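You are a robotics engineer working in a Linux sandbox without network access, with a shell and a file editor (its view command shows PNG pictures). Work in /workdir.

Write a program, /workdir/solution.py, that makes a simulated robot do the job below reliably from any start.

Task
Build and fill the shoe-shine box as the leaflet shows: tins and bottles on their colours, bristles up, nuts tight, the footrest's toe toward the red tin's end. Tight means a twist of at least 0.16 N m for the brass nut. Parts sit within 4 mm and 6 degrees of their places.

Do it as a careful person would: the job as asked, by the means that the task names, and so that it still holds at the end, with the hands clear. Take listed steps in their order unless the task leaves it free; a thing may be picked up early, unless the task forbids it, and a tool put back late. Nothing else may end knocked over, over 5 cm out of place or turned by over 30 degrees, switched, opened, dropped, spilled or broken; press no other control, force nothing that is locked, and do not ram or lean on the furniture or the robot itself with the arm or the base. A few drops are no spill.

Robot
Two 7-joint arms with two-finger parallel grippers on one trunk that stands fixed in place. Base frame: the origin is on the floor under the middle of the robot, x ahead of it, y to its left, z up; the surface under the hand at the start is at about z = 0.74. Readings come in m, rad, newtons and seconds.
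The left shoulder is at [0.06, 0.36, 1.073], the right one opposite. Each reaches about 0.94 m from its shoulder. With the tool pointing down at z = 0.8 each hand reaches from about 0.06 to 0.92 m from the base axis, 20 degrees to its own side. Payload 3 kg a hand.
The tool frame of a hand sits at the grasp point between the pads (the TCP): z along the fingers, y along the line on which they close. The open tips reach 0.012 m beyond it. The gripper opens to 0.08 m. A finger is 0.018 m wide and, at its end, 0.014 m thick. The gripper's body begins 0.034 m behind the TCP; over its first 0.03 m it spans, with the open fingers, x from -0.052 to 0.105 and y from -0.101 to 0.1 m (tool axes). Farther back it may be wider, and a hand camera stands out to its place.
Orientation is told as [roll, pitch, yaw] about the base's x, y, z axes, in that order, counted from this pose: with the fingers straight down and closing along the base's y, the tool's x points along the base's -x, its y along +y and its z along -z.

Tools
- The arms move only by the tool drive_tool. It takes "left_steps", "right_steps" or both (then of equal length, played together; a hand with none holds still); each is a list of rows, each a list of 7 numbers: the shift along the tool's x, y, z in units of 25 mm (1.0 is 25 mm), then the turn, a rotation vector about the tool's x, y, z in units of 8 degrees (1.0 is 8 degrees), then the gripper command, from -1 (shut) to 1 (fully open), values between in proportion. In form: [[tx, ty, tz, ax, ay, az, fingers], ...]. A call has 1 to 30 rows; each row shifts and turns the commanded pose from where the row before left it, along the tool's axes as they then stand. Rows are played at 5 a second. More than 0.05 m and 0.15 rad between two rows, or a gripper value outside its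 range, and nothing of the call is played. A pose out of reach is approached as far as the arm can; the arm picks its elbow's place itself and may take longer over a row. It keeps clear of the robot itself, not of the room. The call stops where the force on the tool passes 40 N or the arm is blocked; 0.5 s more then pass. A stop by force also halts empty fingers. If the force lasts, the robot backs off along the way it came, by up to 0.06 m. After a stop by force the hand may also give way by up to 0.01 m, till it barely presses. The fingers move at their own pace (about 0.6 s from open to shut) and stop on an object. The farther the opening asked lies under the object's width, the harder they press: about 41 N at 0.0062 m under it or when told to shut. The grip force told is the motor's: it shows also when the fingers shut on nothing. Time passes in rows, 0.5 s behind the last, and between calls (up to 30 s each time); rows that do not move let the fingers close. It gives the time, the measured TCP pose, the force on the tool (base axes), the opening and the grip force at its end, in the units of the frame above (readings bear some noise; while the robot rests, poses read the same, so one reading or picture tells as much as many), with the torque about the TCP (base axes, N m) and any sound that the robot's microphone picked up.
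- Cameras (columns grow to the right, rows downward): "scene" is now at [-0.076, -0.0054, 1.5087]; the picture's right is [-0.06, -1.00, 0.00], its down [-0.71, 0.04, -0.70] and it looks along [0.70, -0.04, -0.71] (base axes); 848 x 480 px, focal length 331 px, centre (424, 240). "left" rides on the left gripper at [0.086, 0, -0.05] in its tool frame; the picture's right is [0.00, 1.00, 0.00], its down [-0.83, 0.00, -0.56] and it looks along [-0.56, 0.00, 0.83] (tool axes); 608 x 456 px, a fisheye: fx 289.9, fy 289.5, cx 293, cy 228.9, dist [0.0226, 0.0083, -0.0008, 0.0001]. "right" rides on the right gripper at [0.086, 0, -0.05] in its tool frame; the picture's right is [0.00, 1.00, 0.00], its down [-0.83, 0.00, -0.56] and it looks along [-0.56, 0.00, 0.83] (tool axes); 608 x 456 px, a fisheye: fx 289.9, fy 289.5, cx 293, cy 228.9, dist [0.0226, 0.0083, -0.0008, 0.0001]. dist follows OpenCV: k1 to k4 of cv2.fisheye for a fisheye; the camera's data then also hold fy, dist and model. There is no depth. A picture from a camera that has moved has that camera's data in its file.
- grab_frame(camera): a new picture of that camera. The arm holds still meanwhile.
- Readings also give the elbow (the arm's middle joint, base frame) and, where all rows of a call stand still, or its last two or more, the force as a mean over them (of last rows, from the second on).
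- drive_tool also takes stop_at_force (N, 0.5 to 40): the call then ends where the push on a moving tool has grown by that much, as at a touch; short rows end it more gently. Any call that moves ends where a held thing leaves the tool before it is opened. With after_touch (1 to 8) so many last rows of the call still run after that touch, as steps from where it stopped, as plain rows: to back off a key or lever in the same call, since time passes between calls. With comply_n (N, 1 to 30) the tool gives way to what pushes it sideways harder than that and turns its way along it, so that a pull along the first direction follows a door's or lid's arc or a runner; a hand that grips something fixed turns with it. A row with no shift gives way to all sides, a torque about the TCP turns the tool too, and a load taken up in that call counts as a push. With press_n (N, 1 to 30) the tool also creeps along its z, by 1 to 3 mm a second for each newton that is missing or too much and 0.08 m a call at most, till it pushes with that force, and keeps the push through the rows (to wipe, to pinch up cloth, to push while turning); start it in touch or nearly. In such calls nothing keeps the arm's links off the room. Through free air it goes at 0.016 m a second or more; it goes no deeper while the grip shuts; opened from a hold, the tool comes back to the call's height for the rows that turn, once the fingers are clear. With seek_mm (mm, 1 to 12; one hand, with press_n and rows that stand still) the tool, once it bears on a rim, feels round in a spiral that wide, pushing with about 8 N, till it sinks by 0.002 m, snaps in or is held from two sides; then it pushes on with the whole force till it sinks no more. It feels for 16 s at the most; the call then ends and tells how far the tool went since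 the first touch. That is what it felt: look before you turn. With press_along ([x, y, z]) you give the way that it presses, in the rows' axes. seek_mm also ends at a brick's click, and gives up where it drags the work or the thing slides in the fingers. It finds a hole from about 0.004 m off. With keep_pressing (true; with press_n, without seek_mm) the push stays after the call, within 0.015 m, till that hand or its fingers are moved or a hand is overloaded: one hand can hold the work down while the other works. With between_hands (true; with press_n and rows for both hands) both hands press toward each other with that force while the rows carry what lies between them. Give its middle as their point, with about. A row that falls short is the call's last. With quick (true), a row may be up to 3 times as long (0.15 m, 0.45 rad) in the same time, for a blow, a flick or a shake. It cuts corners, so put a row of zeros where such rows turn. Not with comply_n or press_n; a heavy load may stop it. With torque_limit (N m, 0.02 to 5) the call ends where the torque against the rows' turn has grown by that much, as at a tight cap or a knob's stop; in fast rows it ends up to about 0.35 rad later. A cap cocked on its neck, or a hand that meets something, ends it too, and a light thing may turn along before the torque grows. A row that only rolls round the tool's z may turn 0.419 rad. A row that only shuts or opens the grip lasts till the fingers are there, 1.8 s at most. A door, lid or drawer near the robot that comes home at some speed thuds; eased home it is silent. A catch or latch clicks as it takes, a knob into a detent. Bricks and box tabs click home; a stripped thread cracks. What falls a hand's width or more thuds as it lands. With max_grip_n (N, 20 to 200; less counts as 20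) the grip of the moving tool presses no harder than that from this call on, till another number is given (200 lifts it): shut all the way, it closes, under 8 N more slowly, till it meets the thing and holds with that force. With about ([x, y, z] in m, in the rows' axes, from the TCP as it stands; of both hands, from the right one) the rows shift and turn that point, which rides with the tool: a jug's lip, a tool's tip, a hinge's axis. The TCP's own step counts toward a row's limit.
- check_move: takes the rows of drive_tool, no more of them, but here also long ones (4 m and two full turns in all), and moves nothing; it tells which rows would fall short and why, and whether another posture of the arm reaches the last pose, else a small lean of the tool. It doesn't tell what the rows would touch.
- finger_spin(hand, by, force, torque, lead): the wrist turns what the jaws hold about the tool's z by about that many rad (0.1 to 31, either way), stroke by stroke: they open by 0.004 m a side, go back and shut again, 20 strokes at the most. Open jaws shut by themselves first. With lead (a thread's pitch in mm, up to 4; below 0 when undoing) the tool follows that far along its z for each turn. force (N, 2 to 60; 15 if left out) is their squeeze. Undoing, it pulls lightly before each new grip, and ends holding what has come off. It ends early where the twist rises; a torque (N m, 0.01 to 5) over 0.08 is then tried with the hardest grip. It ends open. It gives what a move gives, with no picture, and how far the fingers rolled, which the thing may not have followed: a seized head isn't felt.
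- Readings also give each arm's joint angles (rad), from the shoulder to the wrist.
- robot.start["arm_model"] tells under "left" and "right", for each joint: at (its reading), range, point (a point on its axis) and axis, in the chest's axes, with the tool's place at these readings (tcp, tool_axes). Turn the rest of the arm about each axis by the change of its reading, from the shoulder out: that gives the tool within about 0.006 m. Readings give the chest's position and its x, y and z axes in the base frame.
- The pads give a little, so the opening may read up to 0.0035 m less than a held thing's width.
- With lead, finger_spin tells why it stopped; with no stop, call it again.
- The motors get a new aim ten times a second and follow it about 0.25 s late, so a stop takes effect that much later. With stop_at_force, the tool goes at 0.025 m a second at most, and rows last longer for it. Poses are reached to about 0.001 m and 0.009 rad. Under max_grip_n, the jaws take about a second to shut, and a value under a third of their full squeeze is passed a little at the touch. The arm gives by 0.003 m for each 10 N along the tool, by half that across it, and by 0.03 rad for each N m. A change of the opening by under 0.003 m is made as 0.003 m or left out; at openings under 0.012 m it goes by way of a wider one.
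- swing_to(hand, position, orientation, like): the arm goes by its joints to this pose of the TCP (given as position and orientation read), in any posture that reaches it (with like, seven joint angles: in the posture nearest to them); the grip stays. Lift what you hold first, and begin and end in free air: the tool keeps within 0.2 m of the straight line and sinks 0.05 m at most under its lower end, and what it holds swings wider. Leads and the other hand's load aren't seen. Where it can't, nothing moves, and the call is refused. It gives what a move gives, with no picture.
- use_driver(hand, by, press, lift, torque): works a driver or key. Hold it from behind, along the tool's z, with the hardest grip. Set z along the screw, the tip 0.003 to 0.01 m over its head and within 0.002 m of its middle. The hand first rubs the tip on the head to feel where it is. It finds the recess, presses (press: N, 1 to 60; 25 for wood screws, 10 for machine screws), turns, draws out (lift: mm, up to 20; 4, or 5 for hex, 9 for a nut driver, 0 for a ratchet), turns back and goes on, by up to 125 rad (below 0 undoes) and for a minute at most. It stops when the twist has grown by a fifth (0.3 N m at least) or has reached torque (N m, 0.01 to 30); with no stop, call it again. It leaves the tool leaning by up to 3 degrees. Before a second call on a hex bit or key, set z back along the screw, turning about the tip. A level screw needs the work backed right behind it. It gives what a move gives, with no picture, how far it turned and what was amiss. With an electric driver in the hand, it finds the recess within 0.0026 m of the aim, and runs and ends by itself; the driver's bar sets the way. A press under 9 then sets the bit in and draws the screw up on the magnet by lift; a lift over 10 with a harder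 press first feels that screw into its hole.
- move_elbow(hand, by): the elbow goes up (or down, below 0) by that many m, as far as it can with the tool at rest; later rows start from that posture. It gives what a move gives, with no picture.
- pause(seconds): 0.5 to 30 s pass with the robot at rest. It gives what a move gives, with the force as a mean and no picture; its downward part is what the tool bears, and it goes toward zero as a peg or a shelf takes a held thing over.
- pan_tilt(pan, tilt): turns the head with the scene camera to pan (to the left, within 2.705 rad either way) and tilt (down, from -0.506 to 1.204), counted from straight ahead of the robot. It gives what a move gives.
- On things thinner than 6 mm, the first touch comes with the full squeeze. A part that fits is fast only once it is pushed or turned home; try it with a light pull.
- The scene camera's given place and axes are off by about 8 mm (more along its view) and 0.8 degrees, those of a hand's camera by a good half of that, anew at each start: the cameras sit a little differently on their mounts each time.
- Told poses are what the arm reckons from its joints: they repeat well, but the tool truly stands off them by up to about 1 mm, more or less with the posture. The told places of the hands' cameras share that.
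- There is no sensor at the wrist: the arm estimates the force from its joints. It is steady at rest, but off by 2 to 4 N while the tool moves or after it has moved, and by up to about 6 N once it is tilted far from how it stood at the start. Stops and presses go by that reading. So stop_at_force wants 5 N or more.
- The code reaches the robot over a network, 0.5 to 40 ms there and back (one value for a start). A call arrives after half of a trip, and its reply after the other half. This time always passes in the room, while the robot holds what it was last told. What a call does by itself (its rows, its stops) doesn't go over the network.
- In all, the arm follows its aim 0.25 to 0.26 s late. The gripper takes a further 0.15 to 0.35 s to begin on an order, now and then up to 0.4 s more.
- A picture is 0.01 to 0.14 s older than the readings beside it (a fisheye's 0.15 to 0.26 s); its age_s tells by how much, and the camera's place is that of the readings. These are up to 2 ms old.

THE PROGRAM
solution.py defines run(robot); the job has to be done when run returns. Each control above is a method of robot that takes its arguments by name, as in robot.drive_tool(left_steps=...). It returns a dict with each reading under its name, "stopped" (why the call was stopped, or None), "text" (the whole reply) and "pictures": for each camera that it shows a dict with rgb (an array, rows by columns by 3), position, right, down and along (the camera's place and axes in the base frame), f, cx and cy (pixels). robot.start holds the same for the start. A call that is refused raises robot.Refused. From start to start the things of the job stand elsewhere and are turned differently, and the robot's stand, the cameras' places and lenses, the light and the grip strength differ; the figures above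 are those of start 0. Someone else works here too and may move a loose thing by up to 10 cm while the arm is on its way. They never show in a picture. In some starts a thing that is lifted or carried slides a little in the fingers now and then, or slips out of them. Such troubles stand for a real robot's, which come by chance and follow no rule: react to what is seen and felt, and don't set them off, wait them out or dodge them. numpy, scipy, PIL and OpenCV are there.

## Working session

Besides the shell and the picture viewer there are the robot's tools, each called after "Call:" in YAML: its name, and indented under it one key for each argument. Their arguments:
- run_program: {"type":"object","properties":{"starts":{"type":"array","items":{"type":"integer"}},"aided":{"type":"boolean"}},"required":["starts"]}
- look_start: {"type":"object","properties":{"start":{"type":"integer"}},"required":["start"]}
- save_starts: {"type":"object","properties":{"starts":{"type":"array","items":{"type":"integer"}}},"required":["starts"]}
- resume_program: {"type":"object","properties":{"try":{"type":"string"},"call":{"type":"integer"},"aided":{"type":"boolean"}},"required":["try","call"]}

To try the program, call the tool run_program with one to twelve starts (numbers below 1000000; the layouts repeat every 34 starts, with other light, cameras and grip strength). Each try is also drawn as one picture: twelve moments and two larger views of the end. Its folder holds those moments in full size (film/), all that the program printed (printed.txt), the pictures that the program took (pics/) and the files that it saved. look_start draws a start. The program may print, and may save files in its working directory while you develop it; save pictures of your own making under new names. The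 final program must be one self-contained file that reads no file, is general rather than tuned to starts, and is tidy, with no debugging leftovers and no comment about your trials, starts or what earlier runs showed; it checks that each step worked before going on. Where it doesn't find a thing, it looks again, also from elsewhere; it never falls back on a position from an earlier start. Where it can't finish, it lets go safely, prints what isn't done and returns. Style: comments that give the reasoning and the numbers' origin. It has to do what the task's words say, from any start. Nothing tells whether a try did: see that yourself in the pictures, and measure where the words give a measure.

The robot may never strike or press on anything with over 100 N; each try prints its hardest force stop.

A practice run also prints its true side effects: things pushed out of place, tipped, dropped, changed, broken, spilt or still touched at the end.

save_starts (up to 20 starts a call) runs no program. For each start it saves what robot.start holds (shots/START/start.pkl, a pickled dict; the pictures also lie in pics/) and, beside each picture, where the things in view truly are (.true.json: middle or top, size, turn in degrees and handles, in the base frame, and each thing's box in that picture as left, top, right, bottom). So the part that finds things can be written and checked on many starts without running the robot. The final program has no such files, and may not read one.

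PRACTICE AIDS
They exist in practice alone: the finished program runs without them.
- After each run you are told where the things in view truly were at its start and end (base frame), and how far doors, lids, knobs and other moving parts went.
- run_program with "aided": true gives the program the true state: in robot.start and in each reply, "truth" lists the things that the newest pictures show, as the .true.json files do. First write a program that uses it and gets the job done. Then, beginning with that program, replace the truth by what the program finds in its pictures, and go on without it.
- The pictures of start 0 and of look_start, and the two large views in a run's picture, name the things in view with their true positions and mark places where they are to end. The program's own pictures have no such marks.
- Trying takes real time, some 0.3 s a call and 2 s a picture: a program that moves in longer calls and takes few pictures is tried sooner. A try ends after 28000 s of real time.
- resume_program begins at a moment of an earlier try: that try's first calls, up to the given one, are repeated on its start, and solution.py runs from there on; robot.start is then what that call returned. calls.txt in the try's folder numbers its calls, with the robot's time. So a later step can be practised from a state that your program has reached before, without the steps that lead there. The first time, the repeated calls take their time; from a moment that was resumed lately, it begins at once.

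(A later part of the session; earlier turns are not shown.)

```bash
cd /workdir/dev; ls; wc -l src/*; cat build.sh; cat src/70_job.py
```

```text
b0.pkl
b1.pkl
build.sh
cal.pkl
cal0.py
cal_old.pkl
cols.pkl
d0.npy
e1.py
e2.py
e3.py
e4.py
e5.py
e6.py
ed.py
explib.py
h0.pkl
h1.pkl
holds.py
lay.py
lg.sh
lib.py
m1.py
m2.py
o0.txt
o1.txt
p0.pkl
p1.pkl
q7.pkl
s_007_start12.pkl
s_007_start6.pkl
s_009_start0.pkl
s_009_start10.pkl
s_009_start17.pkl
s_009_start18.pkl
s_009_start23.pkl
s_009_start24.pkl
s_009_start25.pkl
s_009_start7.pkl
s_010_start16.pkl
s_010_start2.pkl
s_010_start22.pkl
s_010_start30.pkl
s_010_start33.pkl
s_010_start9.pkl
src
src_013
src_014
src_018
t1.py
t10.py
t11.py
t12.py
t13.py
t14.py
t15.py
t16.py
t17.py
t18.py
t19.py
t2.py
t20.py
t21.py
t22.py
t23.py
t24.py
t25.py
t26.py
t27.py
t28.py
t29.py
t3.py
t30.py
t31.py
t32.py
t33.py
t34.py
t35.py
t36.py
t37.py
t38.py
t39.py
t4.py
t40.py
t41.py
t5.py
t6.py
t7.py
t8.py
t9.py
up.py
ups.py
vis0.py
x1.py
x2.py
x3.py
x4.py
x5.py
     9 src/00_head.py
   223 src/10_geom.py
   109 src/20_shapes.py
   203 src/30_vision.py
    66 src/35_base.py
   108 src/40_world.py
   165 src/45_find.py
   240 src/47_scene.py
   220 src/50_arm.py
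   399 src/60_plan.py
    86 src/65_places.py
   424 src/70_job.py
  2252 total
#!/bin/bash
# build.sh [extra files appended]
cd /workdir/dev
python3 - "$@" <<'PY'
import sys,glob
parts=[open(f).read().strip('\n') for f in sorted(glob.glob('src/[0-8]*.py'))+sys.argv[1:]]
open('/workdir/solution.py','w').write('\n\n\n'.join(parts)+'\n')
PY
python3 -m py_compile /workdir/solution.py; wc -l /workdir/solution.py
# ---------------------------------------------------------------------------
# The job
# ---------------------------------------------------------------------------

TRIES = 12           # carries and looks spent on one place before the job is given up
TWISTS = [0.25] * 6 + [0.2] * 3   # N m, call by call: well over the 0.16 that counts as tight, at last a little less for a weak grip
TOUCH, PUSH = 7, 15  # N; the force reading is off by up to 4 N while the arm moves
SEATED = 4.5 * MM    # a part that stays higher than this has caught on something; the lowest rim is 6 mm high
# Offsets along and across a part (mm) for its attempts at a holder; the boards' play is 0.5 to 1 mm each way.
ATTEMPTS = ((0, 0), (0, 0), (0, 0.6), (0, -0.6), (1, 0), (-1, 0))
LOOSE_PARTS = (-0.245, 0.21, -0.57, -0.1)   # the work board's right end and the table round it


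def downward(x, y, z, yaw=0.0, pitch=0.0):
    return shift(x, y, z) @ turn(z=yaw) @ turn(y=pitch) @ DOWN


class Job:
    def __init__(self, robot):
        self.robot = robot
        self.arms = [Arm(robot, side) for side in ('right', 'left')]
        self.arms[0].other, self.arms[1].other = self.arms[::-1]
        self.scene = Scene()

    # -- Looking ------------------------------------------------------------

    def spot_base(self):
        """The base's pose in the robot's axes, to about 3 cm, from the head camera."""
        best = (-1.0, None)
        for head in (None, (0.0, 0.85), (0.3, 0.8), (-0.3, 0.8)):
            if head:
                self.robot.pan_tilt(pan=head[0], tilt=head[1])
            self.robot.pause(seconds=0.5)
            view = View(self.robot.grab_frame(camera='scene')['pictures']['scene'], np.eye(4))
            # The table is at 0.74 m, and the hands reach it from about 0.45 to 0.95 m ahead.
            found = match_base(view, shift(0.7, 0, 0.74 - TABLE_Z), 0.25, np.arange(-20, 21, 5) * DEG, 4 * MM)
            best = max(best, found, key=lambda found: found[0])
            if best[0] > 0.4:
                break
        return best[1]

    def calibrate_arm(self, arm, guess):
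        """Looks at the base from four sides, which fixes the arm's pose of the box and its camera's errors."""
        for turned in (0, 20 * DEG, -20 * DEG):
            arm.box, arm.mount = guess, np.eye(4)
            reach, outward = np.linalg.norm(arm.shoulder[:2]), heading(-arm.shoulder)
            views = []
            for yaw, pitch, back, height in ((0, -10, 0.14, 0.17), (75, 10, 0.09, 0.2), (0, 22, 0.1, 0.2), (-75, 10, 0.09, 0.2)):
                # A hand that leans toward the robot reaches less far.
                back = max(back, reach - (0.66 if pitch > 15 else 0.74))
                pose = turn(z=outward + turned) @ downward(-back, 0, height, yaw * DEG - turned, pitch * DEG)
                arm.move([shift(z=60 * MM) @ pose, pose] if not views else [pose])
                views.append(arm.look())
            base, support = calibrate(views, np.eye(4))
            if support > 0.33:
                break
        else:
            raise Trouble('the base was not found')
        arm.box = guess @ base
        for view in views:
            view.rebase(base)
        # Most of the work board's two ends is bare, so their median colour is the board's.
        board = np.vstack([level_grid(shift(z=BOARD_Z), (-0.195, 0.125), ends, 8 * MM).reshape(-1, 3)
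                           for ends in ((-0.43, -0.16), (0.16, 0.43))])
        colours = [sample(view.smooth, view.project(board)[None])[0][view.clear(board, self.scene.others())] for view in views]
        arm.gain = BOARD_COLOUR / np.median(np.vstack(colours), 0)
        return views

    def survey(self):
        """Finds the base, the leaflet and the loose parts."""
        for arm in self.arms:
            arm.move([arm.park])
        guess, views = self.spot_base(), []
        for arm in self.arms[::-1]:
            views += self.calibrate_arm(arm, guess)
            if arm.side == 'left':
                arm.move([arm.park])
        if not self.scene.find_leaflet(views):
            # Unseen, it is taken to stand as near as it can, right behind the work board.
            self.scene.leaflet.pose = shift(WORK_BOARD.high[0], 0, TABLE_Z)
        arm, views = self.arms[0], []
        for x, y, pitch in ((-0.13, -0.25, 15), (-0.13, -0.41, 15), (0, -0.41, 0), (0, -0.25, 0)):
            self.go(arm, arm.within_reach(downward(x, y, 0.2, 0, pitch * DEG)))
            views.append(arm.look())
        self.scene.search(self.scene.lost, views, LOOSE_PARTS)

    def review(self, point, reach, distance):
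        """Looks at a spot from three sides and brings the scene up to date there."""
        views = []
        for _ in range(3):
            arm, pose = viewpoint(sorted(self.arms, key=lambda arm: arm.is_parked), self.scene, point, distance, views)
            if arm:
                arm.opening = FULL_OPENING
                self.go(arm, pose)
                views.append(arm.look())
        if views:
            self.scene.update(views, around(point, reach))
        for thing in self.scene.things:
            if thing.pose is not None and np.linalg.norm(thing.centre - point) < 60 * MM and distance < 0.22:
                thing.sure = True

    def hunt(self, thing, distance):
        """Looks for a lost part where it was seen last, and then all over the table."""
        spots = [np.array([x, y, BOARD_Z]) for x in (-0.13, 0.13) for y in np.arange(-0.48, 0.5, 0.24)]
        if thing.last_seen is not None:
            last = thing.last_seen * (1, 1, 0)
            spots = [last] + sorted(spots, key=lambda spot: np.linalg.norm(spot - last))
        for spot in spots:
            if thing.pose is None:
                self.review(spot, 0.145, distance)

    def looks(self, arm):
        """The hand's own view and, if the other hand is watching, that one's too."""
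        scene, helper, views = self.scene, arm.other, [arm.look()]
        base_seen = scene.track_base(views)
        if not helper.is_parked:
            view = helper.look()
            view.in_front.append((hand_shape(round(arm.gap / MM), True), arm.pose))
            if not base_seen:
                scene.track_base([view])
            elif (base := scene.base_in([view])) is not None:
                # The two arms disagree by about a millimetre. The base, which both see, takes that out.
                view.rebase(base @ inverse(scene.base.pose))
            views.append(view)
        return views

    # -- Carrying -----------------------------------------------------------

    def travel(self, arm, goal):
        """Takes a hand to a pose through free air. Returns False if its joints or the other arm do not let it."""
        arm.raise_elbow()
        way = route(arm, self.scene.obstacles(arm.load), goal)
        # The balls round the two arms are some 2 cm too large on either side.
        if arm.room(way, arm.other.pose[None]).min() < -40 * MM:
            return False
        stopped = arm.drive(way, step=25 * MM if arm.load else 35 * MM)
        if stopped not in (None, SHORT):
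            raise Trouble(f'the {arm.side} arm was stopped: {stopped}')
        return not stopped

    def park(self, arm):
        if not (arm.is_parked or self.travel(arm, arm.park)):
            arm.unwind()

    def go(self, arm, goal):
        """Like travel, after the other hand has made room, and with a second try from a fresh posture."""
        self.park(arm.other)
        if self.travel(arm, goal):
            return True
        arm.unwind()
        return self.travel(arm, goal)

    def watch(self, arm):
        """Has the other hand look on, since a hand's own camera cannot tell how far along its line of sight a thing has slid."""
        arm.other.opening = FULL_OPENING
        pose = side_view(arm, self.scene)
        if pose is not None and not self.travel(arm.other, pose):
            self.park(arm.other)

    def approach(self, thing, leg):
        """Brings the open hand before a thing and looks. Returns the tool's pose for the grasp, or None if the plan no longer fits."""
        arm, scene = leg.arm, self.scene
        grasp = inverse(thing.pose) @ leg.start @ leg.grasp.pose
        planned = thing.pose @ grasp
        arm.opening = min(leg.grasp.width + 2 * SPARE, FULL_OPENING)
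        if not self.go(arm, arm.within_reach(planned @ shift(z=-STAND_OFF))):
            scene.failures.append(planned)
            return None
        view = arm.look()
        neighbours = [t for t in scene.things if t is not thing and t.pose is not None and not t.place and not t.sure
                      and np.linalg.norm(t.centre - planned[:3, 3]) < 0.13]
        for other, least in [(thing, DOUBTFUL if thing.sure else FOUND)] + [(t, GONE) for t in neighbours]:
            score = scene.refit(other, [view], wide=other is thing)
            if score is not None and score < least:
                other.sure = False
                self.review(other.centre, 0.125, 0.21)
                return None
        tool = thing.pose @ grasp
        room = scene.obstacles(thing).clearance(tool, padded_hand(arm.opening))
        return tool if room > -1 * MM and apart(tool, planned)[0] < 6 * MM else None

    def take(self, thing, leg, tool):
        arm, grasp = leg.arm, leg.grasp

        def check(as_planned, otherwise):
            if not as_planned:
                self.scene.failures.append(tool)
                arm.load = None
                thing.lose()
                raise Trouble(otherwise)

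        arm.settle(tool @ shift(z=-35 * MM), 0.8 * MM)
        arm.drive([tool], step=4 * MM, stop_at_force=TOUCH + 1)
        check(apart(arm.pose, tool)[0] < 3.5 * MM, f'the fingers met something on their way to the {thing.kind}')
        arm.grip(0)
        # The pads give by up to 3.5 mm.
        check(-4 * MM < arm.gap - grasp.width < 2.5 * MM, f'the fingers shut to {arm.gap / MM:.1f} mm on the {thing.kind}')
        # The pads centre and square the thing; only what lies along them stays as the hand found it.
        off = inverse(arm.pose) @ tool
        arm.load, arm.hold = thing, frame(off[:3, 3] * (1, 0, 1), rotation_vector(off) * (0, 1, 0)) @ inverse(grasp.pose)
        thing.place, thing.sure = None, False
        # No part weighs as much as PUSH, so one that pulls harder is caught on something.
        stopped = arm.drive([shift(z=30 * MM) @ arm.aim], step=5 * MM, stop_at_force=PUSH)
        check(not stopped, f'the {thing.kind} did not come up with the hand')

    def check_hold(self, arm):
        """Looks at the thing in the fingers, which may have slid, and at what it is to be set on."""
        views, scene, thing = self.looks(arm), self.scene, arm.load
        if arm.gap < 2 * MM:
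            raise Trouble(f'the {thing.kind} has slipped out')
        for other in scene.things:
            if other.place and other.kind in ('end board', 'bridge') and thing.kind in ('bridge', 'nut', 'footrest'):
                scene.refit(other, views)
        scene.fit_held(thing, arm.pose, views)
        arm.hold = inverse(arm.pose) @ thing.pose

    def lower(self, arm, goal, mouth, feel):
        """Lowers the held thing from over its holder's mouth. Returns how far above its seat it stays."""
        thing, tool = arm.load, goal @ inverse(arm.hold)

        def height():
            return arm.pose[2, 3] - tool[2, 3]

        if self.scene.obstacles(thing).clearance(tool, padded_hand(arm.gap)) < -3 * MM:
            raise Trouble(f'the {thing.kind} has slid so that the hand has no room')
        if not arm.settle(shift(z=mouth + 5 * MM) @ tool):
            raise Trouble(f'the hand does not get to where the {thing.kind} goes')
        if is_long(thing.kind):
            # Caught at one end, a long part swings in the fingers before any force shows. The cameras see that.
            arm.drive([shift(z=mouth - 7 * MM) @ tool], step=2 * MM, stop_at_force=TOUCH)
            expected = thing.pose
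            self.check_hold(arm)
            if height() > mouth - 3 * MM or carry(thing.pose - expected, thing.shape.corners)[:, 2].max() > 4 * MM:
                return mouth
        arm.drive([shift(z=-3 * MM) @ tool], step=2 * MM, stop_at_force=TOUCH)
        if feel and height() > mouth - 3 * MM:
            arm.drive([arm.aim] * 5, press_n=10, seek_mm=3, press_along=[float(v) for v in -arm.pose[2, :3]])
            arm.told_aim = arm.told
        if SEATED < height() < mouth - 2 * MM and thing.kind != 'nut':
            arm.drive([shift(z=-height() - 4 * MM) @ arm.aim], step=2 * MM, stop_at_force=PUSH)
        return height()

    def set_down(self, arm, pose, place=None):
        """Sets the held thing down at a pose, or into the place that this stands for, with a new look each time it catches."""
        scene, thing = self.scene, arm.load
        mouth = place.mouth if place else RACK_MOUTH
        on_stud = place is not None and thing.kind == 'nut'
        like = inverse(place.goal(scene)) @ pose if place else None

        def goal():
            return place.goal(scene) @ like if place else pose

        for attempt, (along, across) in enumerate(ATTEMPTS):
            over = shift(z=mouth + HOVER) @ goal() @ inverse(arm.hold)
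            if attempt:
                arm.move([shift(z=over[2, 3] - arm.aim[2, 3]) @ arm.aim, over], step=8 * MM)
            elif self.go(arm, over):
                self.watch(arm)
            else:
                raise Trouble(f'the hand does not get to where the {thing.kind} goes')
            self.check_hold(arm)
            height = self.lower(arm, goal() @ shift(along * MM, across * MM), mouth, feel=bool(place) and (attempt > 0 or on_stud))
            # A nut comes to rest where its thread begins, half way down the stud's free end.
            if height < (mouth - 4 * MM if on_stud else SEATED):
                return
        raise Trouble(f'the {thing.kind} does not go down')

    def let_go(self, arm, width):
        thing, arm.load = arm.load, None
        thing.pose = rested(thing.shape, thing.pose)
        # Under 12 mm the fingers would first open wider of their own accord.
        arm.grip(max(width + 2 * RELEASE, 12.5 * MM))
        arm.back_off()

    def carry(self, thing, leg):
        tool = self.approach(thing, leg)
        if tool is None:
            return
        arm, origin = leg.arm, tool @ inverse(leg.grasp.pose)
        self.take(thing, leg, tool)
        try:
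            self.set_down(arm, leg.goal, leg.place)
        except Trouble:
            if self.still_holds(arm):
                self.scene.failures.append(leg.goal @ leg.grasp.pose)
                arm.move([shift(z=15 * MM) @ arm.aim], step=8 * MM)
                self.set_down(arm, origin)
                self.let_go(arm, leg.grasp.width)
                self.confirm(arm, thing)
            raise
        thing.place = leg.place
        if thing.kind == 'nut' and leg.place:
            arm.load = None
            self.spin(arm, thing, leg.grasp)
        else:
            self.let_go(arm, leg.grasp.width)
        self.confirm(arm, thing)

    def still_holds(self, arm):
        arm.call('pause', seconds=1)
        if arm.load and arm.gap < 2 * MM:
            arm.load.lose()
            arm.load = None
        return arm.load is not None

    def confirm(self, arm, thing):
        """Looks at a thing that the hand has just left."""
        score = self.scene.refit(thing, self.looks(arm))
        # A placed part was felt to sit, and may show poorly for glare, shade and its neighbours.
        if (score is not None and score < (GONE if thing.place else FOUND)) or (thing.place and not thing.place.holds(self.scene, thing)):
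            self.review(thing.centre, 0.1, 0.21)
        elif thing.place:
            thing.sure = True

    # -- The nuts -----------------------------------------------------------

    def spin(self, arm, nut, grasp):
        """Runs a nut down its stud, with the fingers round it, until it bears and stands a tight nut's twist."""
        place, middle = nut.place, arm.pose[:2, 3]
        lowest = place.goal(self.scene)[2, 3] + grasp.pose[2, 3]
        twists = 0
        for torque in TWISTS:
            # The thread has a pitch of 1 mm.
            reply = arm.call('finger_spin', hand=arm.side, by=31, lead=1, torque=torque, force=20)
            arm.told_aim, arm.opening = arm.told, arm.gap
            twisted = 'torque asked' in (reply['stopped'] or '')
            twists = twists + 1 if twisted else 0
            # Fingers that rub may end a call too. A tight nut ends the next one at once, or, if weak fingers
            # slide round it, every one. Either way the hand has to be down at the thread's end.
            place.tight = twisted and (reply['fingers rolled'] < 1 or twists > 2) and arm.pose[2, 3] < lowest + SEATED
            if place.tight or (reply['stopped'] and not twisted):
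                break
            # The hand wanders by a millimetre as it turns.
            arm.settle(downward(*middle, max(arm.pose[2, 3], lowest), heading((arm.pose @ DOWN)[:2, 0])), 0.5 * MM)
        if place.tight:
            nut.pose = place.goal(self.scene)
        arm.back_off()

    def tighten(self, place):
        """Takes hold of a nut that is on its stud already."""
        nut = place.filler(self.scene)
        station = Station(self.arms, self.scene.obstacles(nut), 'nut', nut.pose, square=True)
        leg = plan_leg(station, station)
        if not leg:
            raise Trouble('no hand reaches the nut')
        tool = self.approach(nut, leg)
        if tool is not None:
            leg.arm.settle(tool @ shift(z=-20 * MM))
            leg.arm.move([tool], step=4 * MM, stop_at_force=TOUCH)
            self.spin(leg.arm, nut, leg.grasp)
            self.confirm(leg.arm, nut)

    # -- The whole ----------------------------------------------------------

    def advance(self, places):
        """Does the next thing that brings one of these places nearer to being done."""
        scene = self.scene
        if scene.lost:
            thing = scene.lost[0]
            self.hunt(thing, 0.22 if places[0].tries >= TRIES / 2 else 0.27)
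            # A search of the whole table is worth making only twice.
            places[0].tries += 1 if thing.pose is not None else TRIES / 2 + 1
            return
        if places[0].filler(scene):
            places[0].tries += 1
            return self.tighten(places[0])
        place, thing, leg = choose_leg(self.arms, scene, places)
        place.tries += 1
        if not leg:
            parts = [t for t in scene.things if t.kind == place.kind and not t.place]
            place.tries += 2
            self.review(parts[int(place.tries) % len(parts)].centre, 0.125, 0.21)
        elif not (thing.sure or (thing.clear and is_level(thing.pose))):
            # One picture does not tell how a thing leans.
            self.review(thing.centre, 0.07, 0.19)
        else:
            self.carry(thing, leg)

    def recover(self):
        """Frees the hands after trouble. What one still holds is lowered onto whatever is under it."""
        for arm in self.arms:
            if not arm.is_parked:
                if self.still_holds(arm):
                    arm.drive([shift(z=-0.3) @ arm.aim], step=5 * MM, stop_at_force=TOUCH)
                    thing = arm.load
                    self.let_go(arm, arm.gap)
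                    thing.lose()
                else:
                    arm.grip(max(arm.opening, arm.gap + 2 * RELEASE))
                    arm.back_off()

    def undone(self):
        """The places of the first step that is not done."""
        steps = ([place for place in step if not place.is_done(self.scene)] for step in self.scene.steps)
        return next((places for places in steps if places), [])

    def build(self):
        """Works through the leaflet, and looks the box over when all is done."""
        looked_over = False
        while (places := self.undone()) or not looked_over:
            if any(place.tries > TRIES for place in places):
                return
            try:
                looked_over = not places
                if places:
                    self.advance(places)
                else:
                    self.review(carry(self.scene.base.pose, UP * 60 * MM), 0.16, 0.3)
            except Trouble as trouble:
                print(f'Trying again: {trouble}.')
                self.recover()


def run(robot):
    job = Job(robot)
    try:
        job.survey()
        job.build()
        for arm in job.arms:
            job.park(arm)
    except Trouble as trouble:
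        print(f'Stopped: {trouble}.')
    left = [place.kind for place in job.scene.places if not place.is_done(job.scene)]
    print('Not done: ' + ', '.join(left) + '.' if left else 'The box is built and filled.')
```

```bash
cd /workdir/dev; cat src/60_plan.py
```

```text
# ---------------------------------------------------------------------------
# Planning: which hand takes a thing, how, and by which way
# ---------------------------------------------------------------------------

SPARE = 5 * MM        # room on either side of a thing between the open fingers
RELEASE = 3 * MM      # the same when letting go, where the thing lies between them for sure
SLIDE = 12 * MM       # a held thing may have slid this far down in the fingers since it was seen
HOVER = SLIDE + 5 * MM   # it waits this far above its holder while the cameras check both
RACK_MOUTH = 16 * MM  # the depth of the racks' slots
LEAST_ROOM = 0.4 * MM  # between the padded hand and anything else
CLEAR_OFF = 0.16      # from this far back a hand goes its way without regard to the other one
STAND_OFF = 55 * MM   # from this far back the hand's camera has the thing in the middle of its picture


class Grasp:
    """The tool's pose in a thing's axes. The fingers close along closing, and come along approach turned by lean about it.

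    A thing that is held far from its middle pivots: it may swing down as it is lifted.
    """

    def __init__(self, point, closing, approach, lean, width, cost, pivots=False):
        y = np.array(closing, float)
        z = carry(frame(turn=y * lean * DEG), approach)
        self.pose = frame(np.array(point) * MM)
        self.pose[:3, :3] = np.stack([np.cross(y, z), y, z], 1)
        self.width, self.cost, self.pivots = width * MM, cost, pivots


def grasps_of(kind):
    """All the ways to hold a part. The cost prefers a square hold near its middle."""
    across, inward = (0, 1, 0), (0, 0, -1)
    slight, any_lean = range(-40, 41, 10), range(-150, 151, 5)

    def aside(lean, by):
        # A hand that comes from the side stays short of the axis, so that its tips clear the ground under a lying part.
        return by * np.sign(lean) * (abs(lean) > 30)

    if 'tin' in kind:
        ways = [((0, 0, z), lean, 51.5, (z - 19) / 6 + (lean / 25) ** 2) for z in (19, 21, 23) for lean in slight]
    elif 'bottle' in kind:
        # Fingers on the cap have to stay clear of the shoulder, which they would wedge down.
        ways = [((aside(lean, 4), 0, z), lean, width, cost + min((lean / 45) ** 2, 1.5)) for lean in any_lean
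                for z, width, cost in ((73.5 if abs(lean) < 65 else 69, 21.6, 0.4), (47, 27.6, 0), (33, 27.6, 0), (14, 27.6, 0.5))]
    elif kind == 'dauber':
        ways = [((aside(lean, by), 0, z), lean, width, cost + min((lean / 45) ** 2, 1.5)) for lean in any_lean
                for z, by, width, cost in ((56, 8.5, 15.3, 0.5), (50, 8.5, 15.3, 0.2), (42, 8.5, 15.3, 0),
                                           (34, 8.5, 15.3, 0.1), (7, 7, 22, 0.8))]
    elif kind == 'brush':
        ways = [((x, 0, z), lean, 27.5, (x / 25) ** 2 + (z - 15) / 4 + (lean / 25) ** 2)
                for x in (-32, -16, 0, 16, 32) for z in (15, 17, 19, 21) for lean in slight]
    elif kind == 'nut':
        ways = [((0, 0, z), lean, 26, (z - 15) / 3 + min((lean / 20) ** 2, 2)) for z in (15, 17, 19) for lean in range(-55, 56, 5)]
    elif kind == 'bridge':
        ways = [((x, 0, z), lean, 36, (x / 40) ** 2 + (lean / 25) ** 2 + (z - 13) / 8)
                for x in (-40, -20, 0, 20, 40) for z in (13, 17.5, 20) for lean in slight]
    elif kind == 'footrest':
        ways = [((x, 0, 21), lean, 49 + 0.15 * x, (x / 20) ** 2 + (lean / 25) ** 2) for x in (-15, 0, 10) for lean in slight]
    else:
        length, thickness, height = 2 * SHAPES[kind].solids[0].corners.max(0) / MM * (1, 1, 0.5)
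        ways = [((x, 0, height - depth), lean, thickness, (x / 70) ** 2 + (lean / 25) ** 2 + (4 - depth) / 10)
                for x in np.arange(-105, 106, 15) if abs(x) < length / 2 - 9 for depth in (-2, 4) for lean in slight]
    grasps = [Grasp(point, across, inward, lean, width, cost) for point, lean, width, cost in ways]
    if kind == 'footrest':
        # It has no symmetry that would turn the hand round. Tipped over, only its heel bar can be had.
        grasps += [Grasp(point, (0, -1, 0), inward, lean, width, cost) for point, lean, width, cost in ways]
        grasps += [Grasp((-33, y, z), (side, 0, 0), inward, lean, 4.5, 3 + (lean / 40) ** 2 + (z - 38) / 2 + abs(y) / 20)
                   for side in (-1, 1) for lean in slight for y in (-10, 0, 10) for z in (38.5, 40, 41.5)]
    if kind == 'end board':
        # Lying flat it is too wide for the fingers, and only its stud can be had.
        grasps += [Grasp((0, side * (7.5 + lean / 12), 124 + lean / 6), (1, 0, 0), (0, -side, 0), side * lean, 5.6, 6, pivots=True)
                   for side in (-1, 1) for lean in (0, 10, 20, 30, 35)]
    return fitting(kind, grasps)


def turning_grasps_of(kind):
    """Further ways to hold a part, for when it lies on its side or upside down and has to be handed over."""
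    leans, half = range(-30, 31, 15), SHAPES[kind].high / MM / (1, 1, 2)
    # From below: points, and the width across y. From a side: places along x, how far short of the middle, and the width along z.
    below, beside = {
        'tin': (([(0, 0, 3), (0, 0, 7)], 51.5), ([0], (12, 20), 22.3)),
        'nut': (([(0, 0, 1), (0, 0, 2.5)], 26), ([0], (1.5, 4), 16)),
        'brush': (([(x, 0, z) for x in (-30, -15, 0, 15, 30) for z in (2, 8)], 27.5), ((-32, -20, 0, 20, 32), (1, 5), 32.4)),
        'footrest': (([(x, 0, 3) for x in (-15, 0, 15)], 15), None),
        'bridge': (None, (range(-60, 61, 30), (0, 12), BRIDGE_HEIGHT)),
        'divider': (None, (range(-60, 61, 15), (6, 10.3), 2 * half[2])),
        'side board': (None, (range(-60, 61, 15), (6, 10.3), 2 * half[2]))}.get('tin' if 'tin' in kind else kind, (None, None))
    ways = []
    if below:
        ways += [(point, (0, 1, 0), (0, 0, 1), below[1]) for point in below[0]]
    if beside:
        ways += [((x, side * short, beside[2] / 2), (0, 0, 1), (0, -side, 0), beside[2])
                 for x in beside[0] for short in beside[1] for side in (-1, 1)]
    return fitting(kind, [Grasp(point, np.multiply(closing, way_round), approach, lean, width,
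                                np.sum(np.square(point[:2])) / 40 ** 2 + (lean / 25) ** 2)
                          for point, closing, approach, width in ways for way_round in (-1, 1) for lean in leans])


def fitting(kind, grasps):
    """The grasps in which the open hand is clear of the part itself."""
    points = SHAPES[kind].points
    return [g for g in grasps if block_distance(carry(inverse(g.pose), points), padded_hand(g.width + 2 * SPARE)) > 0]


def symmetries_of(kind):
    """The turns about its own z that leave a part as it is."""
    step = 360 if kind == 'footrest' else 15 if is_round(kind) else 180
    return np.array([turn(z=angle * DEG) for angle in range(0, 360, step)])


GRASPS = {kind: grasps_of(kind) for kind in SHAPES}
TURNING_GRASPS = {kind: turning_grasps_of(kind) for kind in SHAPES}
SYMMETRIES = {kind: symmetries_of(kind) for kind in SHAPES}


class Station:
    """A pose at which a thing is taken or set down, and what each grasp of each arm costs there.

    The thing comes down from rise above it. square allows only grasps along the thing's own axis.
    rocking lets the hand come 7 degrees askew, which reaches 25 mm farther; a light, loose thing
    rocks into line as the fingers shut.
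    """

    def __init__(self, arms, obstacles, kind, pose, rise=RACK_MOUTH + HOVER, spare=SPARE, square=False, rocking=False, grasps=None):
        self.arms, self.obstacles, self.grasps, self.spare = arms, obstacles, grasps or GRASPS[kind], spare
        if is_round(kind):
            # Start from the roll at which the fingers close level.
            pose = pose @ turn(z=heading(pose[2, :2]))
        rocks = np.array([0, -7, 7] if rocking else [0]) * DEG
        self.poses = np.concatenate([pose @ nudged(np.eye(4), spin=(rock, 0, 0), about=(0, 0, 7 * MM)) @ SYMMETRIES[kind] for rock in rocks])
        holds = np.array([grasp.pose for grasp in self.grasps])
        tools = self.poses @ holds[:, None]
        self.efforts = np.array([np.maximum(arm.effort(tools), arm.effort(shift(z=rise) @ tools)) for arm in arms])
        self.efforts += 2 * np.repeat(rocks != 0, len(SYMMETRIES[kind]))
        for failed in obstacles.failures:
            # What has gone wrong once is tried from another side: 15 mm or 30 degrees make a difference.
            change = (tools - failed)[..., :3, :] / (0.7, 0.7, 0.7, 15 * MM)
            self.efforts += 3 * np.exp(-np.sum(change ** 2, (-1, -2)))
        self.efforts[:, square & (holds[:, 2, 2] > -0.999)] = np.inf
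        self.costs = self.efforts.min(-1)   # at the least, as long as the room for the hand is not checked
        self.checked = {}

    def check(self, way):
        """Finds the one of the thing's like poses at which this (arm, grasp) has it easiest."""
        grasp, efforts = self.grasps[way[1]], self.efforts[way]
        hand = padded_hand(grasp.width + 2 * self.spare)
        self.costs[way], self.checked[way] = np.inf, None
        for k in np.argsort(efforts):
            if efforts[k] >= self.costs[way]:
                break
            room = np.inf
            # The empty hand comes and goes along its fingers, the loaded one straight up and down.
            for back, up in ((0, 0), (12 * MM, 0), (30 * MM, 0), (STAND_OFF, 0), (0, 20 * MM)):
                tool = shift(z=up) @ self.poses[k] @ grasp.pose @ shift(z=-back)
                room = min(room, self.obstacles.clearance(tool, hand, 6 * MM))
                if room < LEAST_ROOM:
                    break
            cost = efforts[k] + (1 - room / (6 * MM)) ** 2
            if room >= LEAST_ROOM and cost < self.costs[way]:
                self.costs[way], self.checked[way] = cost, self.poses[k]

    def cheapest(self, arm, count):
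        """Up to count of the cheapest ways for one arm, as (cost, grasp, the thing's pose)."""
        rank, found = self.arms.index(arm), []
        own = np.array([grasp.cost for grasp in self.grasps])
        while len(found) < count and np.isfinite((costs := self.costs[rank] + own).min()):
            way = rank, costs.argmin()
            if way in self.checked:
                found.append((costs.min(), self.grasps[way[1]], self.checked[way]))
                own[way[1]] = np.inf
            else:
                self.check(way)
        return found


class Leg:
    """One carry: an arm takes a thing with a grasp and sets it down at a goal.

    start and goal are the thing's poses, each turned by the symmetry that suits the arm. place is
    the place in the box that the goal stands for, or None if the thing is only set down for a new grip.
    If another leg follows as then, the goal lies in the air, where the other hand takes the thing over.
    """

    def __init__(self, cost, arm, grasp, start, goal):
        self.cost, self.arm, self.grasp, self.start, self.goal = cost, arm, grasp, start, goal
        self.place = self.then = None


def plan_leg(start, goal, limit=np.inf):
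    """The cheapest carry under limit from one station to another, or None."""
    while True:
        costs = start.costs + goal.costs + [grasp.cost for grasp in start.grasps]
        way = np.unravel_index(costs.argmin(), costs.shape)
        if not costs[way] < limit:
            return None
        unchecked = [station for station in (start, goal) if way not in station.checked]
        if not unchecked:
            return Leg(costs[way], start.arms[way[0]], start.grasps[way[1]], start.checked[way], goal.checked[way])
        unchecked[0].check(way)


MEETING_TURNS = np.array([turn(z=yaw * DEG) @ turn(x=slope * DEG) @ turn(y=roll * DEG)
                          for yaw in (-20, 0, 20) for slope in (-20, 0, 20) for roll in range(0, 360, 15)])


def swept_hand(width):
    """The room that a hand needs to come along its fingers, open, and to shut on this width."""
    shut, open_ = padded_hand(width), padded_hand(width + 2 * SPARE)
    return np.where(np.arange(6) % 2, np.maximum(shut, open_), np.minimum(shut, open_)) - [0, 0, 0, 0, CLEAR_OFF, 0]


def meeting(giver, obstacles, give, take):
    """The easiest pose in the air for a thing on which two hands have these poses, and its cost.

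    The hands come each from its own side, over the work board's middle, and as low as there is room for them.
    """
    line = unit(take[:3, 2] - give[:3, 2]) * giver.sign
    aside = unit(np.cross(line, np.eye(3)[abs(line).argmin()]))
    axes = frame((give[:3, 3] + take[:3, 3]) / 2)
    axes[:3, :3] = np.stack([aside, line, np.cross(aside, line)], 1)
    hand = padded_hand(FULL_OPENING)
    for height in (0.16, 0.2, 0.24, 0.28):
        poses = shift(-0.1, 0, height) @ MEETING_TURNS @ inverse(axes)
        efforts = sum(arm.effort(poses @ grasp @ shift(z=-back), 95 * DEG) / 4
                      for arm, grasp in ((giver, give), (giver.other, take)) for back in (0, CLEAR_OFF))
        for k in np.argsort(efforts)[:3]:
            if np.isfinite(efforts[k]) and all(obstacles.clearance(poses[k] @ grasp @ shift(z=-back), hand, 30 * MM) >= 30 * MM
                                               for grasp in (give, take) for back in (0, CLEAR_OFF)):
                return efforts[k], poses[k]
    return np.inf, None


def plan_hand_over(start, goal, symmetries, limit=np.inf):
    """The cheapest carry under limit from one station to another with a change of hands on the way, or None."""
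    pairs = [(first[0] + second[0], giver, first, second) for giver in start.arms
             for first, second in itertools.product(start.cheapest(giver, 20), goal.cheapest(giver.other, 60))]
    best = None
    for cost, giver, (_, give, taken), (_, take, set_down) in sorted(pairs, key=lambda pair: pair[0]):
        if cost + 1.5 > limit:
            break
        hands = swept_hand(give.width), swept_hand(take.width)
        room, like = max([(blocks_apart(*hands, inverse(give.pose) @ like @ take.pose), like) for like in symmetries], key=lambda way: way[0])
        # The two arms disagree by up to 2 mm, and more room is better in case the thing slides.
        cost += 2 * max(1 - room / SLIDE, 0) ** 2
        if room > 2 * MM and cost + 1.5 < limit:
            effort, pose = meeting(giver, start.obstacles, give.pose, like @ take.pose)
            if cost + effort < limit:
                limit = cost + effort
                best = Leg(limit, giver, give, taken, pose)
                best.then = Leg(0, giver.other, take, pose @ like, set_down)
    return best


def resting_poses(obstacles, thing, goal, lying):
    """Free places where a thing can wait for a new grip: upright, or lying with its top toward the robot or a side."""
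    if thing.kind == 'footrest':
        poses = [SOCKETS, SOCKETS @ turn(z=np.pi)]
    else:
        poses = [pose for kind, pose in RACKS if kind == thing.kind]
    if poses:
        above_holder = bounding_block(thing.shape) + [0, 0, 0, 0, 20 * MM, 0]
        return [pose for pose in poses if not lying and obstacles.clearance(pose, above_holder, standing=True) > 2 * MM]
    lean = turn(y=-(94 if thing.kind == 'dauber' else 90) * DEG * lying)
    yaws = (0, 40, -40, 80, -80) if lying else [0] if is_round(thing.kind) else (0, 45, 90, 135)
    stances = stances_of(thing.shape, lean, np.multiply(yaws, DEG))
    cells = level_grid(shift(z=BOARD_Z), (-0.175, 0.11), (-0.4, 0.41), 15 * MM).reshape(-1, 3)
    cells = cells[ground(cells) == BOARD_Z]
    # Best are places on the way, near the robot and far from other things: there the hands have the most choice.
    room = cKDTree(obstacles.points[obstacles.points[:, 2] > BOARD_Z + 13 * MM, :2]).query(cells[:, :2])[0]
    cost = np.linalg.norm(cells - thing.centre, axis=1) + np.linalg.norm(cells - goal[:3, 3], axis=1)
    chosen = []
    for cell in cells[np.argsort(cost + 2 * cells[:, 0] - (2 + 5 * lying) * np.minimum(room, 0.1))]:
        if len(poses) < 10 + 15 * lying and all(np.linalg.norm(cell - other) > 45 * MM for other in chosen):
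            free = [frame(cell) @ stance for stance in stances
                    if obstacles.clearance(frame(cell) @ stance, bounding_block(thing.shape), 16 * MM, standing=True) > 15 * MM]
            poses, chosen = poses + free, chosen + [cell] * bool(free)
    return poses


def plan_carry(arms, obstacles, thing, place, goal):
    """The first leg of the cheapest way to bring a thing to its place, or None.

    If no one grasp suits both ends, the thing is stood up on the way, and a lying one that is hard
    to reach is first laid nearer. Each further leg counts as much as a quite awkward grasp. What
    no one hand can turn the right way up is handed from one to the other.
    """
    kind, extra = thing.kind, 4
    start = Station(arms, obstacles, kind, thing.pose, rocking=kind == 'brush')
    end = Station(arms, obstacles, kind, goal, place.mouth + HOVER, RELEASE, square=kind == 'nut')
    # Stations from which the place can be reached, each with the cost of the legs that follow.
    onward = [(0, end)]
    best, total = plan_leg(start, end), np.inf
    if best:
        best.place, total = place, best.cost
    stations = functools.cache(lambda lying: [Station(arms, obstacles, kind, pose)
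                                              for pose in resting_poses(obstacles, thing, goal, lying)])
    for lying in (False, True, True) if kind == 'dauber' or 'bottle' in kind else (False,):
        if total < extra + 3 or (lying and best):
            break
        reached = []
        for station in stations(lying):
            rest = total - extra
            for cost, target in sorted(onward, key=lambda way: way[0])[:5]:
                leg = plan_leg(station, target, rest - cost)
                rest = cost + leg.cost if leg else rest
            if rest < total - extra:
                reached.append((rest + extra, station))
                if leg := plan_leg(start, station, total - extra - rest):
                    best, total = leg, leg.cost + extra + rest
        onward = reached if lying else onward + reached
    if not best and tilt(thing.pose) > 30 * DEG:
        start = Station(arms, obstacles, kind, thing.pose, grasps=GRASPS[kind] + TURNING_GRASPS[kind])
        for rest, station in [(0, end)] + [(extra, station) for station in stations(False)[:4]]:
            if leg := plan_hand_over(start, station, SYMMETRIES[kind], total - rest):
                best, total, leg.then.place = leg, leg.cost + rest, place if station is end else None
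    return best


def lean_and_yaw(arm, pose, twist):
    """A tool pose as a lean from straight down (rotation vector) after a yaw, counted the way the wrist gets to that twist."""
    axis = np.cross(-UP, pose[:3, 2])
    lean = unit(axis) * np.arctan2(np.linalg.norm(axis), -pose[2, 2])
    yaw = heading((frame(turn=-lean) @ pose @ DOWN)[:2, 0])
    expected = twist + heading(pose[:3, 3] - arm.shoulder)
    return lean, expected + wrapped(yaw - expected)


def route(arm, obstacles, goal):
    """Poses that lead the tool up, across at the lowest height that keeps clear of everything, and down to goal."""
    start = arm.aim
    (lean_a, yaw_a), (lean_b, yaw_b) = lean_and_yaw(arm, start, arm.twist), lean_and_yaw(arm, goal, arm.posture(goal)[1])
    count = int(max(np.linalg.norm(goal[:2, 3] - start[:2, 3]) / (20 * MM),
                    (abs(yaw_b - yaw_a) + np.linalg.norm(lean_b - lean_a)) / (7 * DEG))) + 2
    level = [frame(start[:3, 3] + share * (goal[:3, 3] - start[:3, 3]), lean_a + share * (lean_b - lean_a))
             @ turn(z=yaw_a + share * (yaw_b - yaw_a)) @ DOWN for share in np.linspace(0, 1, count)]
    hand = padded_hand(max(arm.opening, arm.gap))

    def free(pose):
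        return obstacles.clearance(pose, hand) >= 8 * MM and (not arm.load or all(
            obstacles.clearance(shift(z=-down) @ pose @ arm.hold, bounding_block(arm.load.shape)) >= 9 * MM for down in (0, SLIDE)))

    # The empty hand keeps over the height of a bottle, in case one has been moved into its way.
    for height in np.arange(max(min(start[2, 3], goal[2, 3]), 0 if arm.load else 0.09), 0.42, 15 * MM):
        raised = [arm.within_reach(shift(z=max(0, height - pose[2, 3])) @ pose) for pose in level]
        if all(free(pose) for pose in raised):
            # The arm follows a quarter of a second late; a row at rest keeps it from cutting a corner.
            return np.array([raised[0], *raised, raised[-1], goal])
    raise Trouble('no free way for the hand')


ATTITUDES = np.array([turn(z=side * DEG) @ turn(y=lean * DEG) @ turn(z=yaw * DEG) @ DOWN for lean in (0, 15, 30, 45)
                      for side in range(0, 360 if lean else 1, 30) for yaw in range(0, 360, 30)])


def looking_at(target, distance, gaze):
    """Tool poses from which the hand's camera has a point at this distance and this angle from the tool's axis, and its places."""
    poses, sight = ATTITUDES.copy(), np.array([-np.sin(gaze), 0, np.cos(gaze)])
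    poses[:, :3, 3] = target - poses[:, :3, :3] @ (np.array([86, 0, -50]) * MM + distance * sight)
    return poses, target - distance * poses[:, :3, :3] @ sight


def viewpoint(arms, scene, target, distance, taken):
    """An arm and a tool pose for looking at a point, from another side than the views already taken."""
    # The camera looks 34 degrees off the tool's axis, and the fingers fill its picture from 50 degrees on.
    poses, eyes = looking_at(target, distance, 20 * DEG)
    costs = 4 * (1 - (eyes[:, 2] - target[2]) / distance) + sum(
        4 * np.exp(-np.sum((eyes - view.pose[:3, 3]) ** 2, 1) / (0.5 * distance) ** 2) for view in taken)
    options = [(cost, arm, k) for rank, arm in enumerate(arms) for k, cost in enumerate(costs + arm.effort(poses) + rank)]
    obstacles, hand = scene.obstacles(), padded_hand(FULL_OPENING)
    for cost, arm, k in sorted(options, key=lambda option: option[0]):
        if np.isfinite(cost) and obstacles.clearance(poses[k], hand, 20 * MM) >= 20 * MM:
            return arm, poses[k]
    return None, None


def side_view(arm, scene):
    """A pose from which the other hand's camera sees the thing in this one from the side, or None."""
    thing, helper, obstacles = arm.load, arm.other, scene.obstacles()
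    target, normal = thing.centre, arm.aim[:3, 1]
    poses, eyes = map(np.concatenate, zip(*[looking_at(target, distance, 32 * DEG) for distance in (0.28, 0.33, 0.39, 0.46)]))
    # The other hand is to go down, draw back and go home while the helper stands there.
    busy = np.array([shift(z=-60 * MM) @ arm.aim, arm.aim @ shift(z=-60 * MM)] + [
        between(arm.aim, arm.park, share) for share in (0, 0.25, 0.5)])
    # A view is worth the more the nearer it is, and the more squarely it shows the plane of the pads.
    worths = 8 * (0.3 + abs(unit(eyes - target) @ normal)) * 0.3 / np.linalg.norm(eyes - target, axis=1)
    # From lower than 23 degrees the base shows too flat to tie the two views together.
    usable = (helper.room(poses, busy) > 0) & (unit(eyes - target)[:, 2] > np.sin(23 * DEG))
    efforts = np.where(usable, helper.effort(poses), np.inf)
    points = carry(thing.pose, thing.shape.points[::len(thing.shape.points) // 60 + 1])
    hiding = scene.others(thing) + [(hand_shape(round(arm.gap / MM), True), arm.aim)]
    best, chosen = 0, None
    for k in np.argsort(efforts - worths)[:60]:
        if efforts[k] - worths[k] >= best:
            break
        hidden = [shape.hides(carry(inverse(pose), points), carry(inverse(pose), eyes[k]), 0) for shape, pose in hiding]
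        cost = efforts[k] - worths[k] * (1 - np.any(hidden, 0).mean())
        if cost < best and obstacles.clearance(poses[k], padded_hand(FULL_OPENING), 20 * MM) >= 20 * MM:
            if helper.room(route(helper, obstacles, poses[k]), arm.aim[None]).min() > 0:
                best, chosen = cost, poses[k]
    return chosen
```

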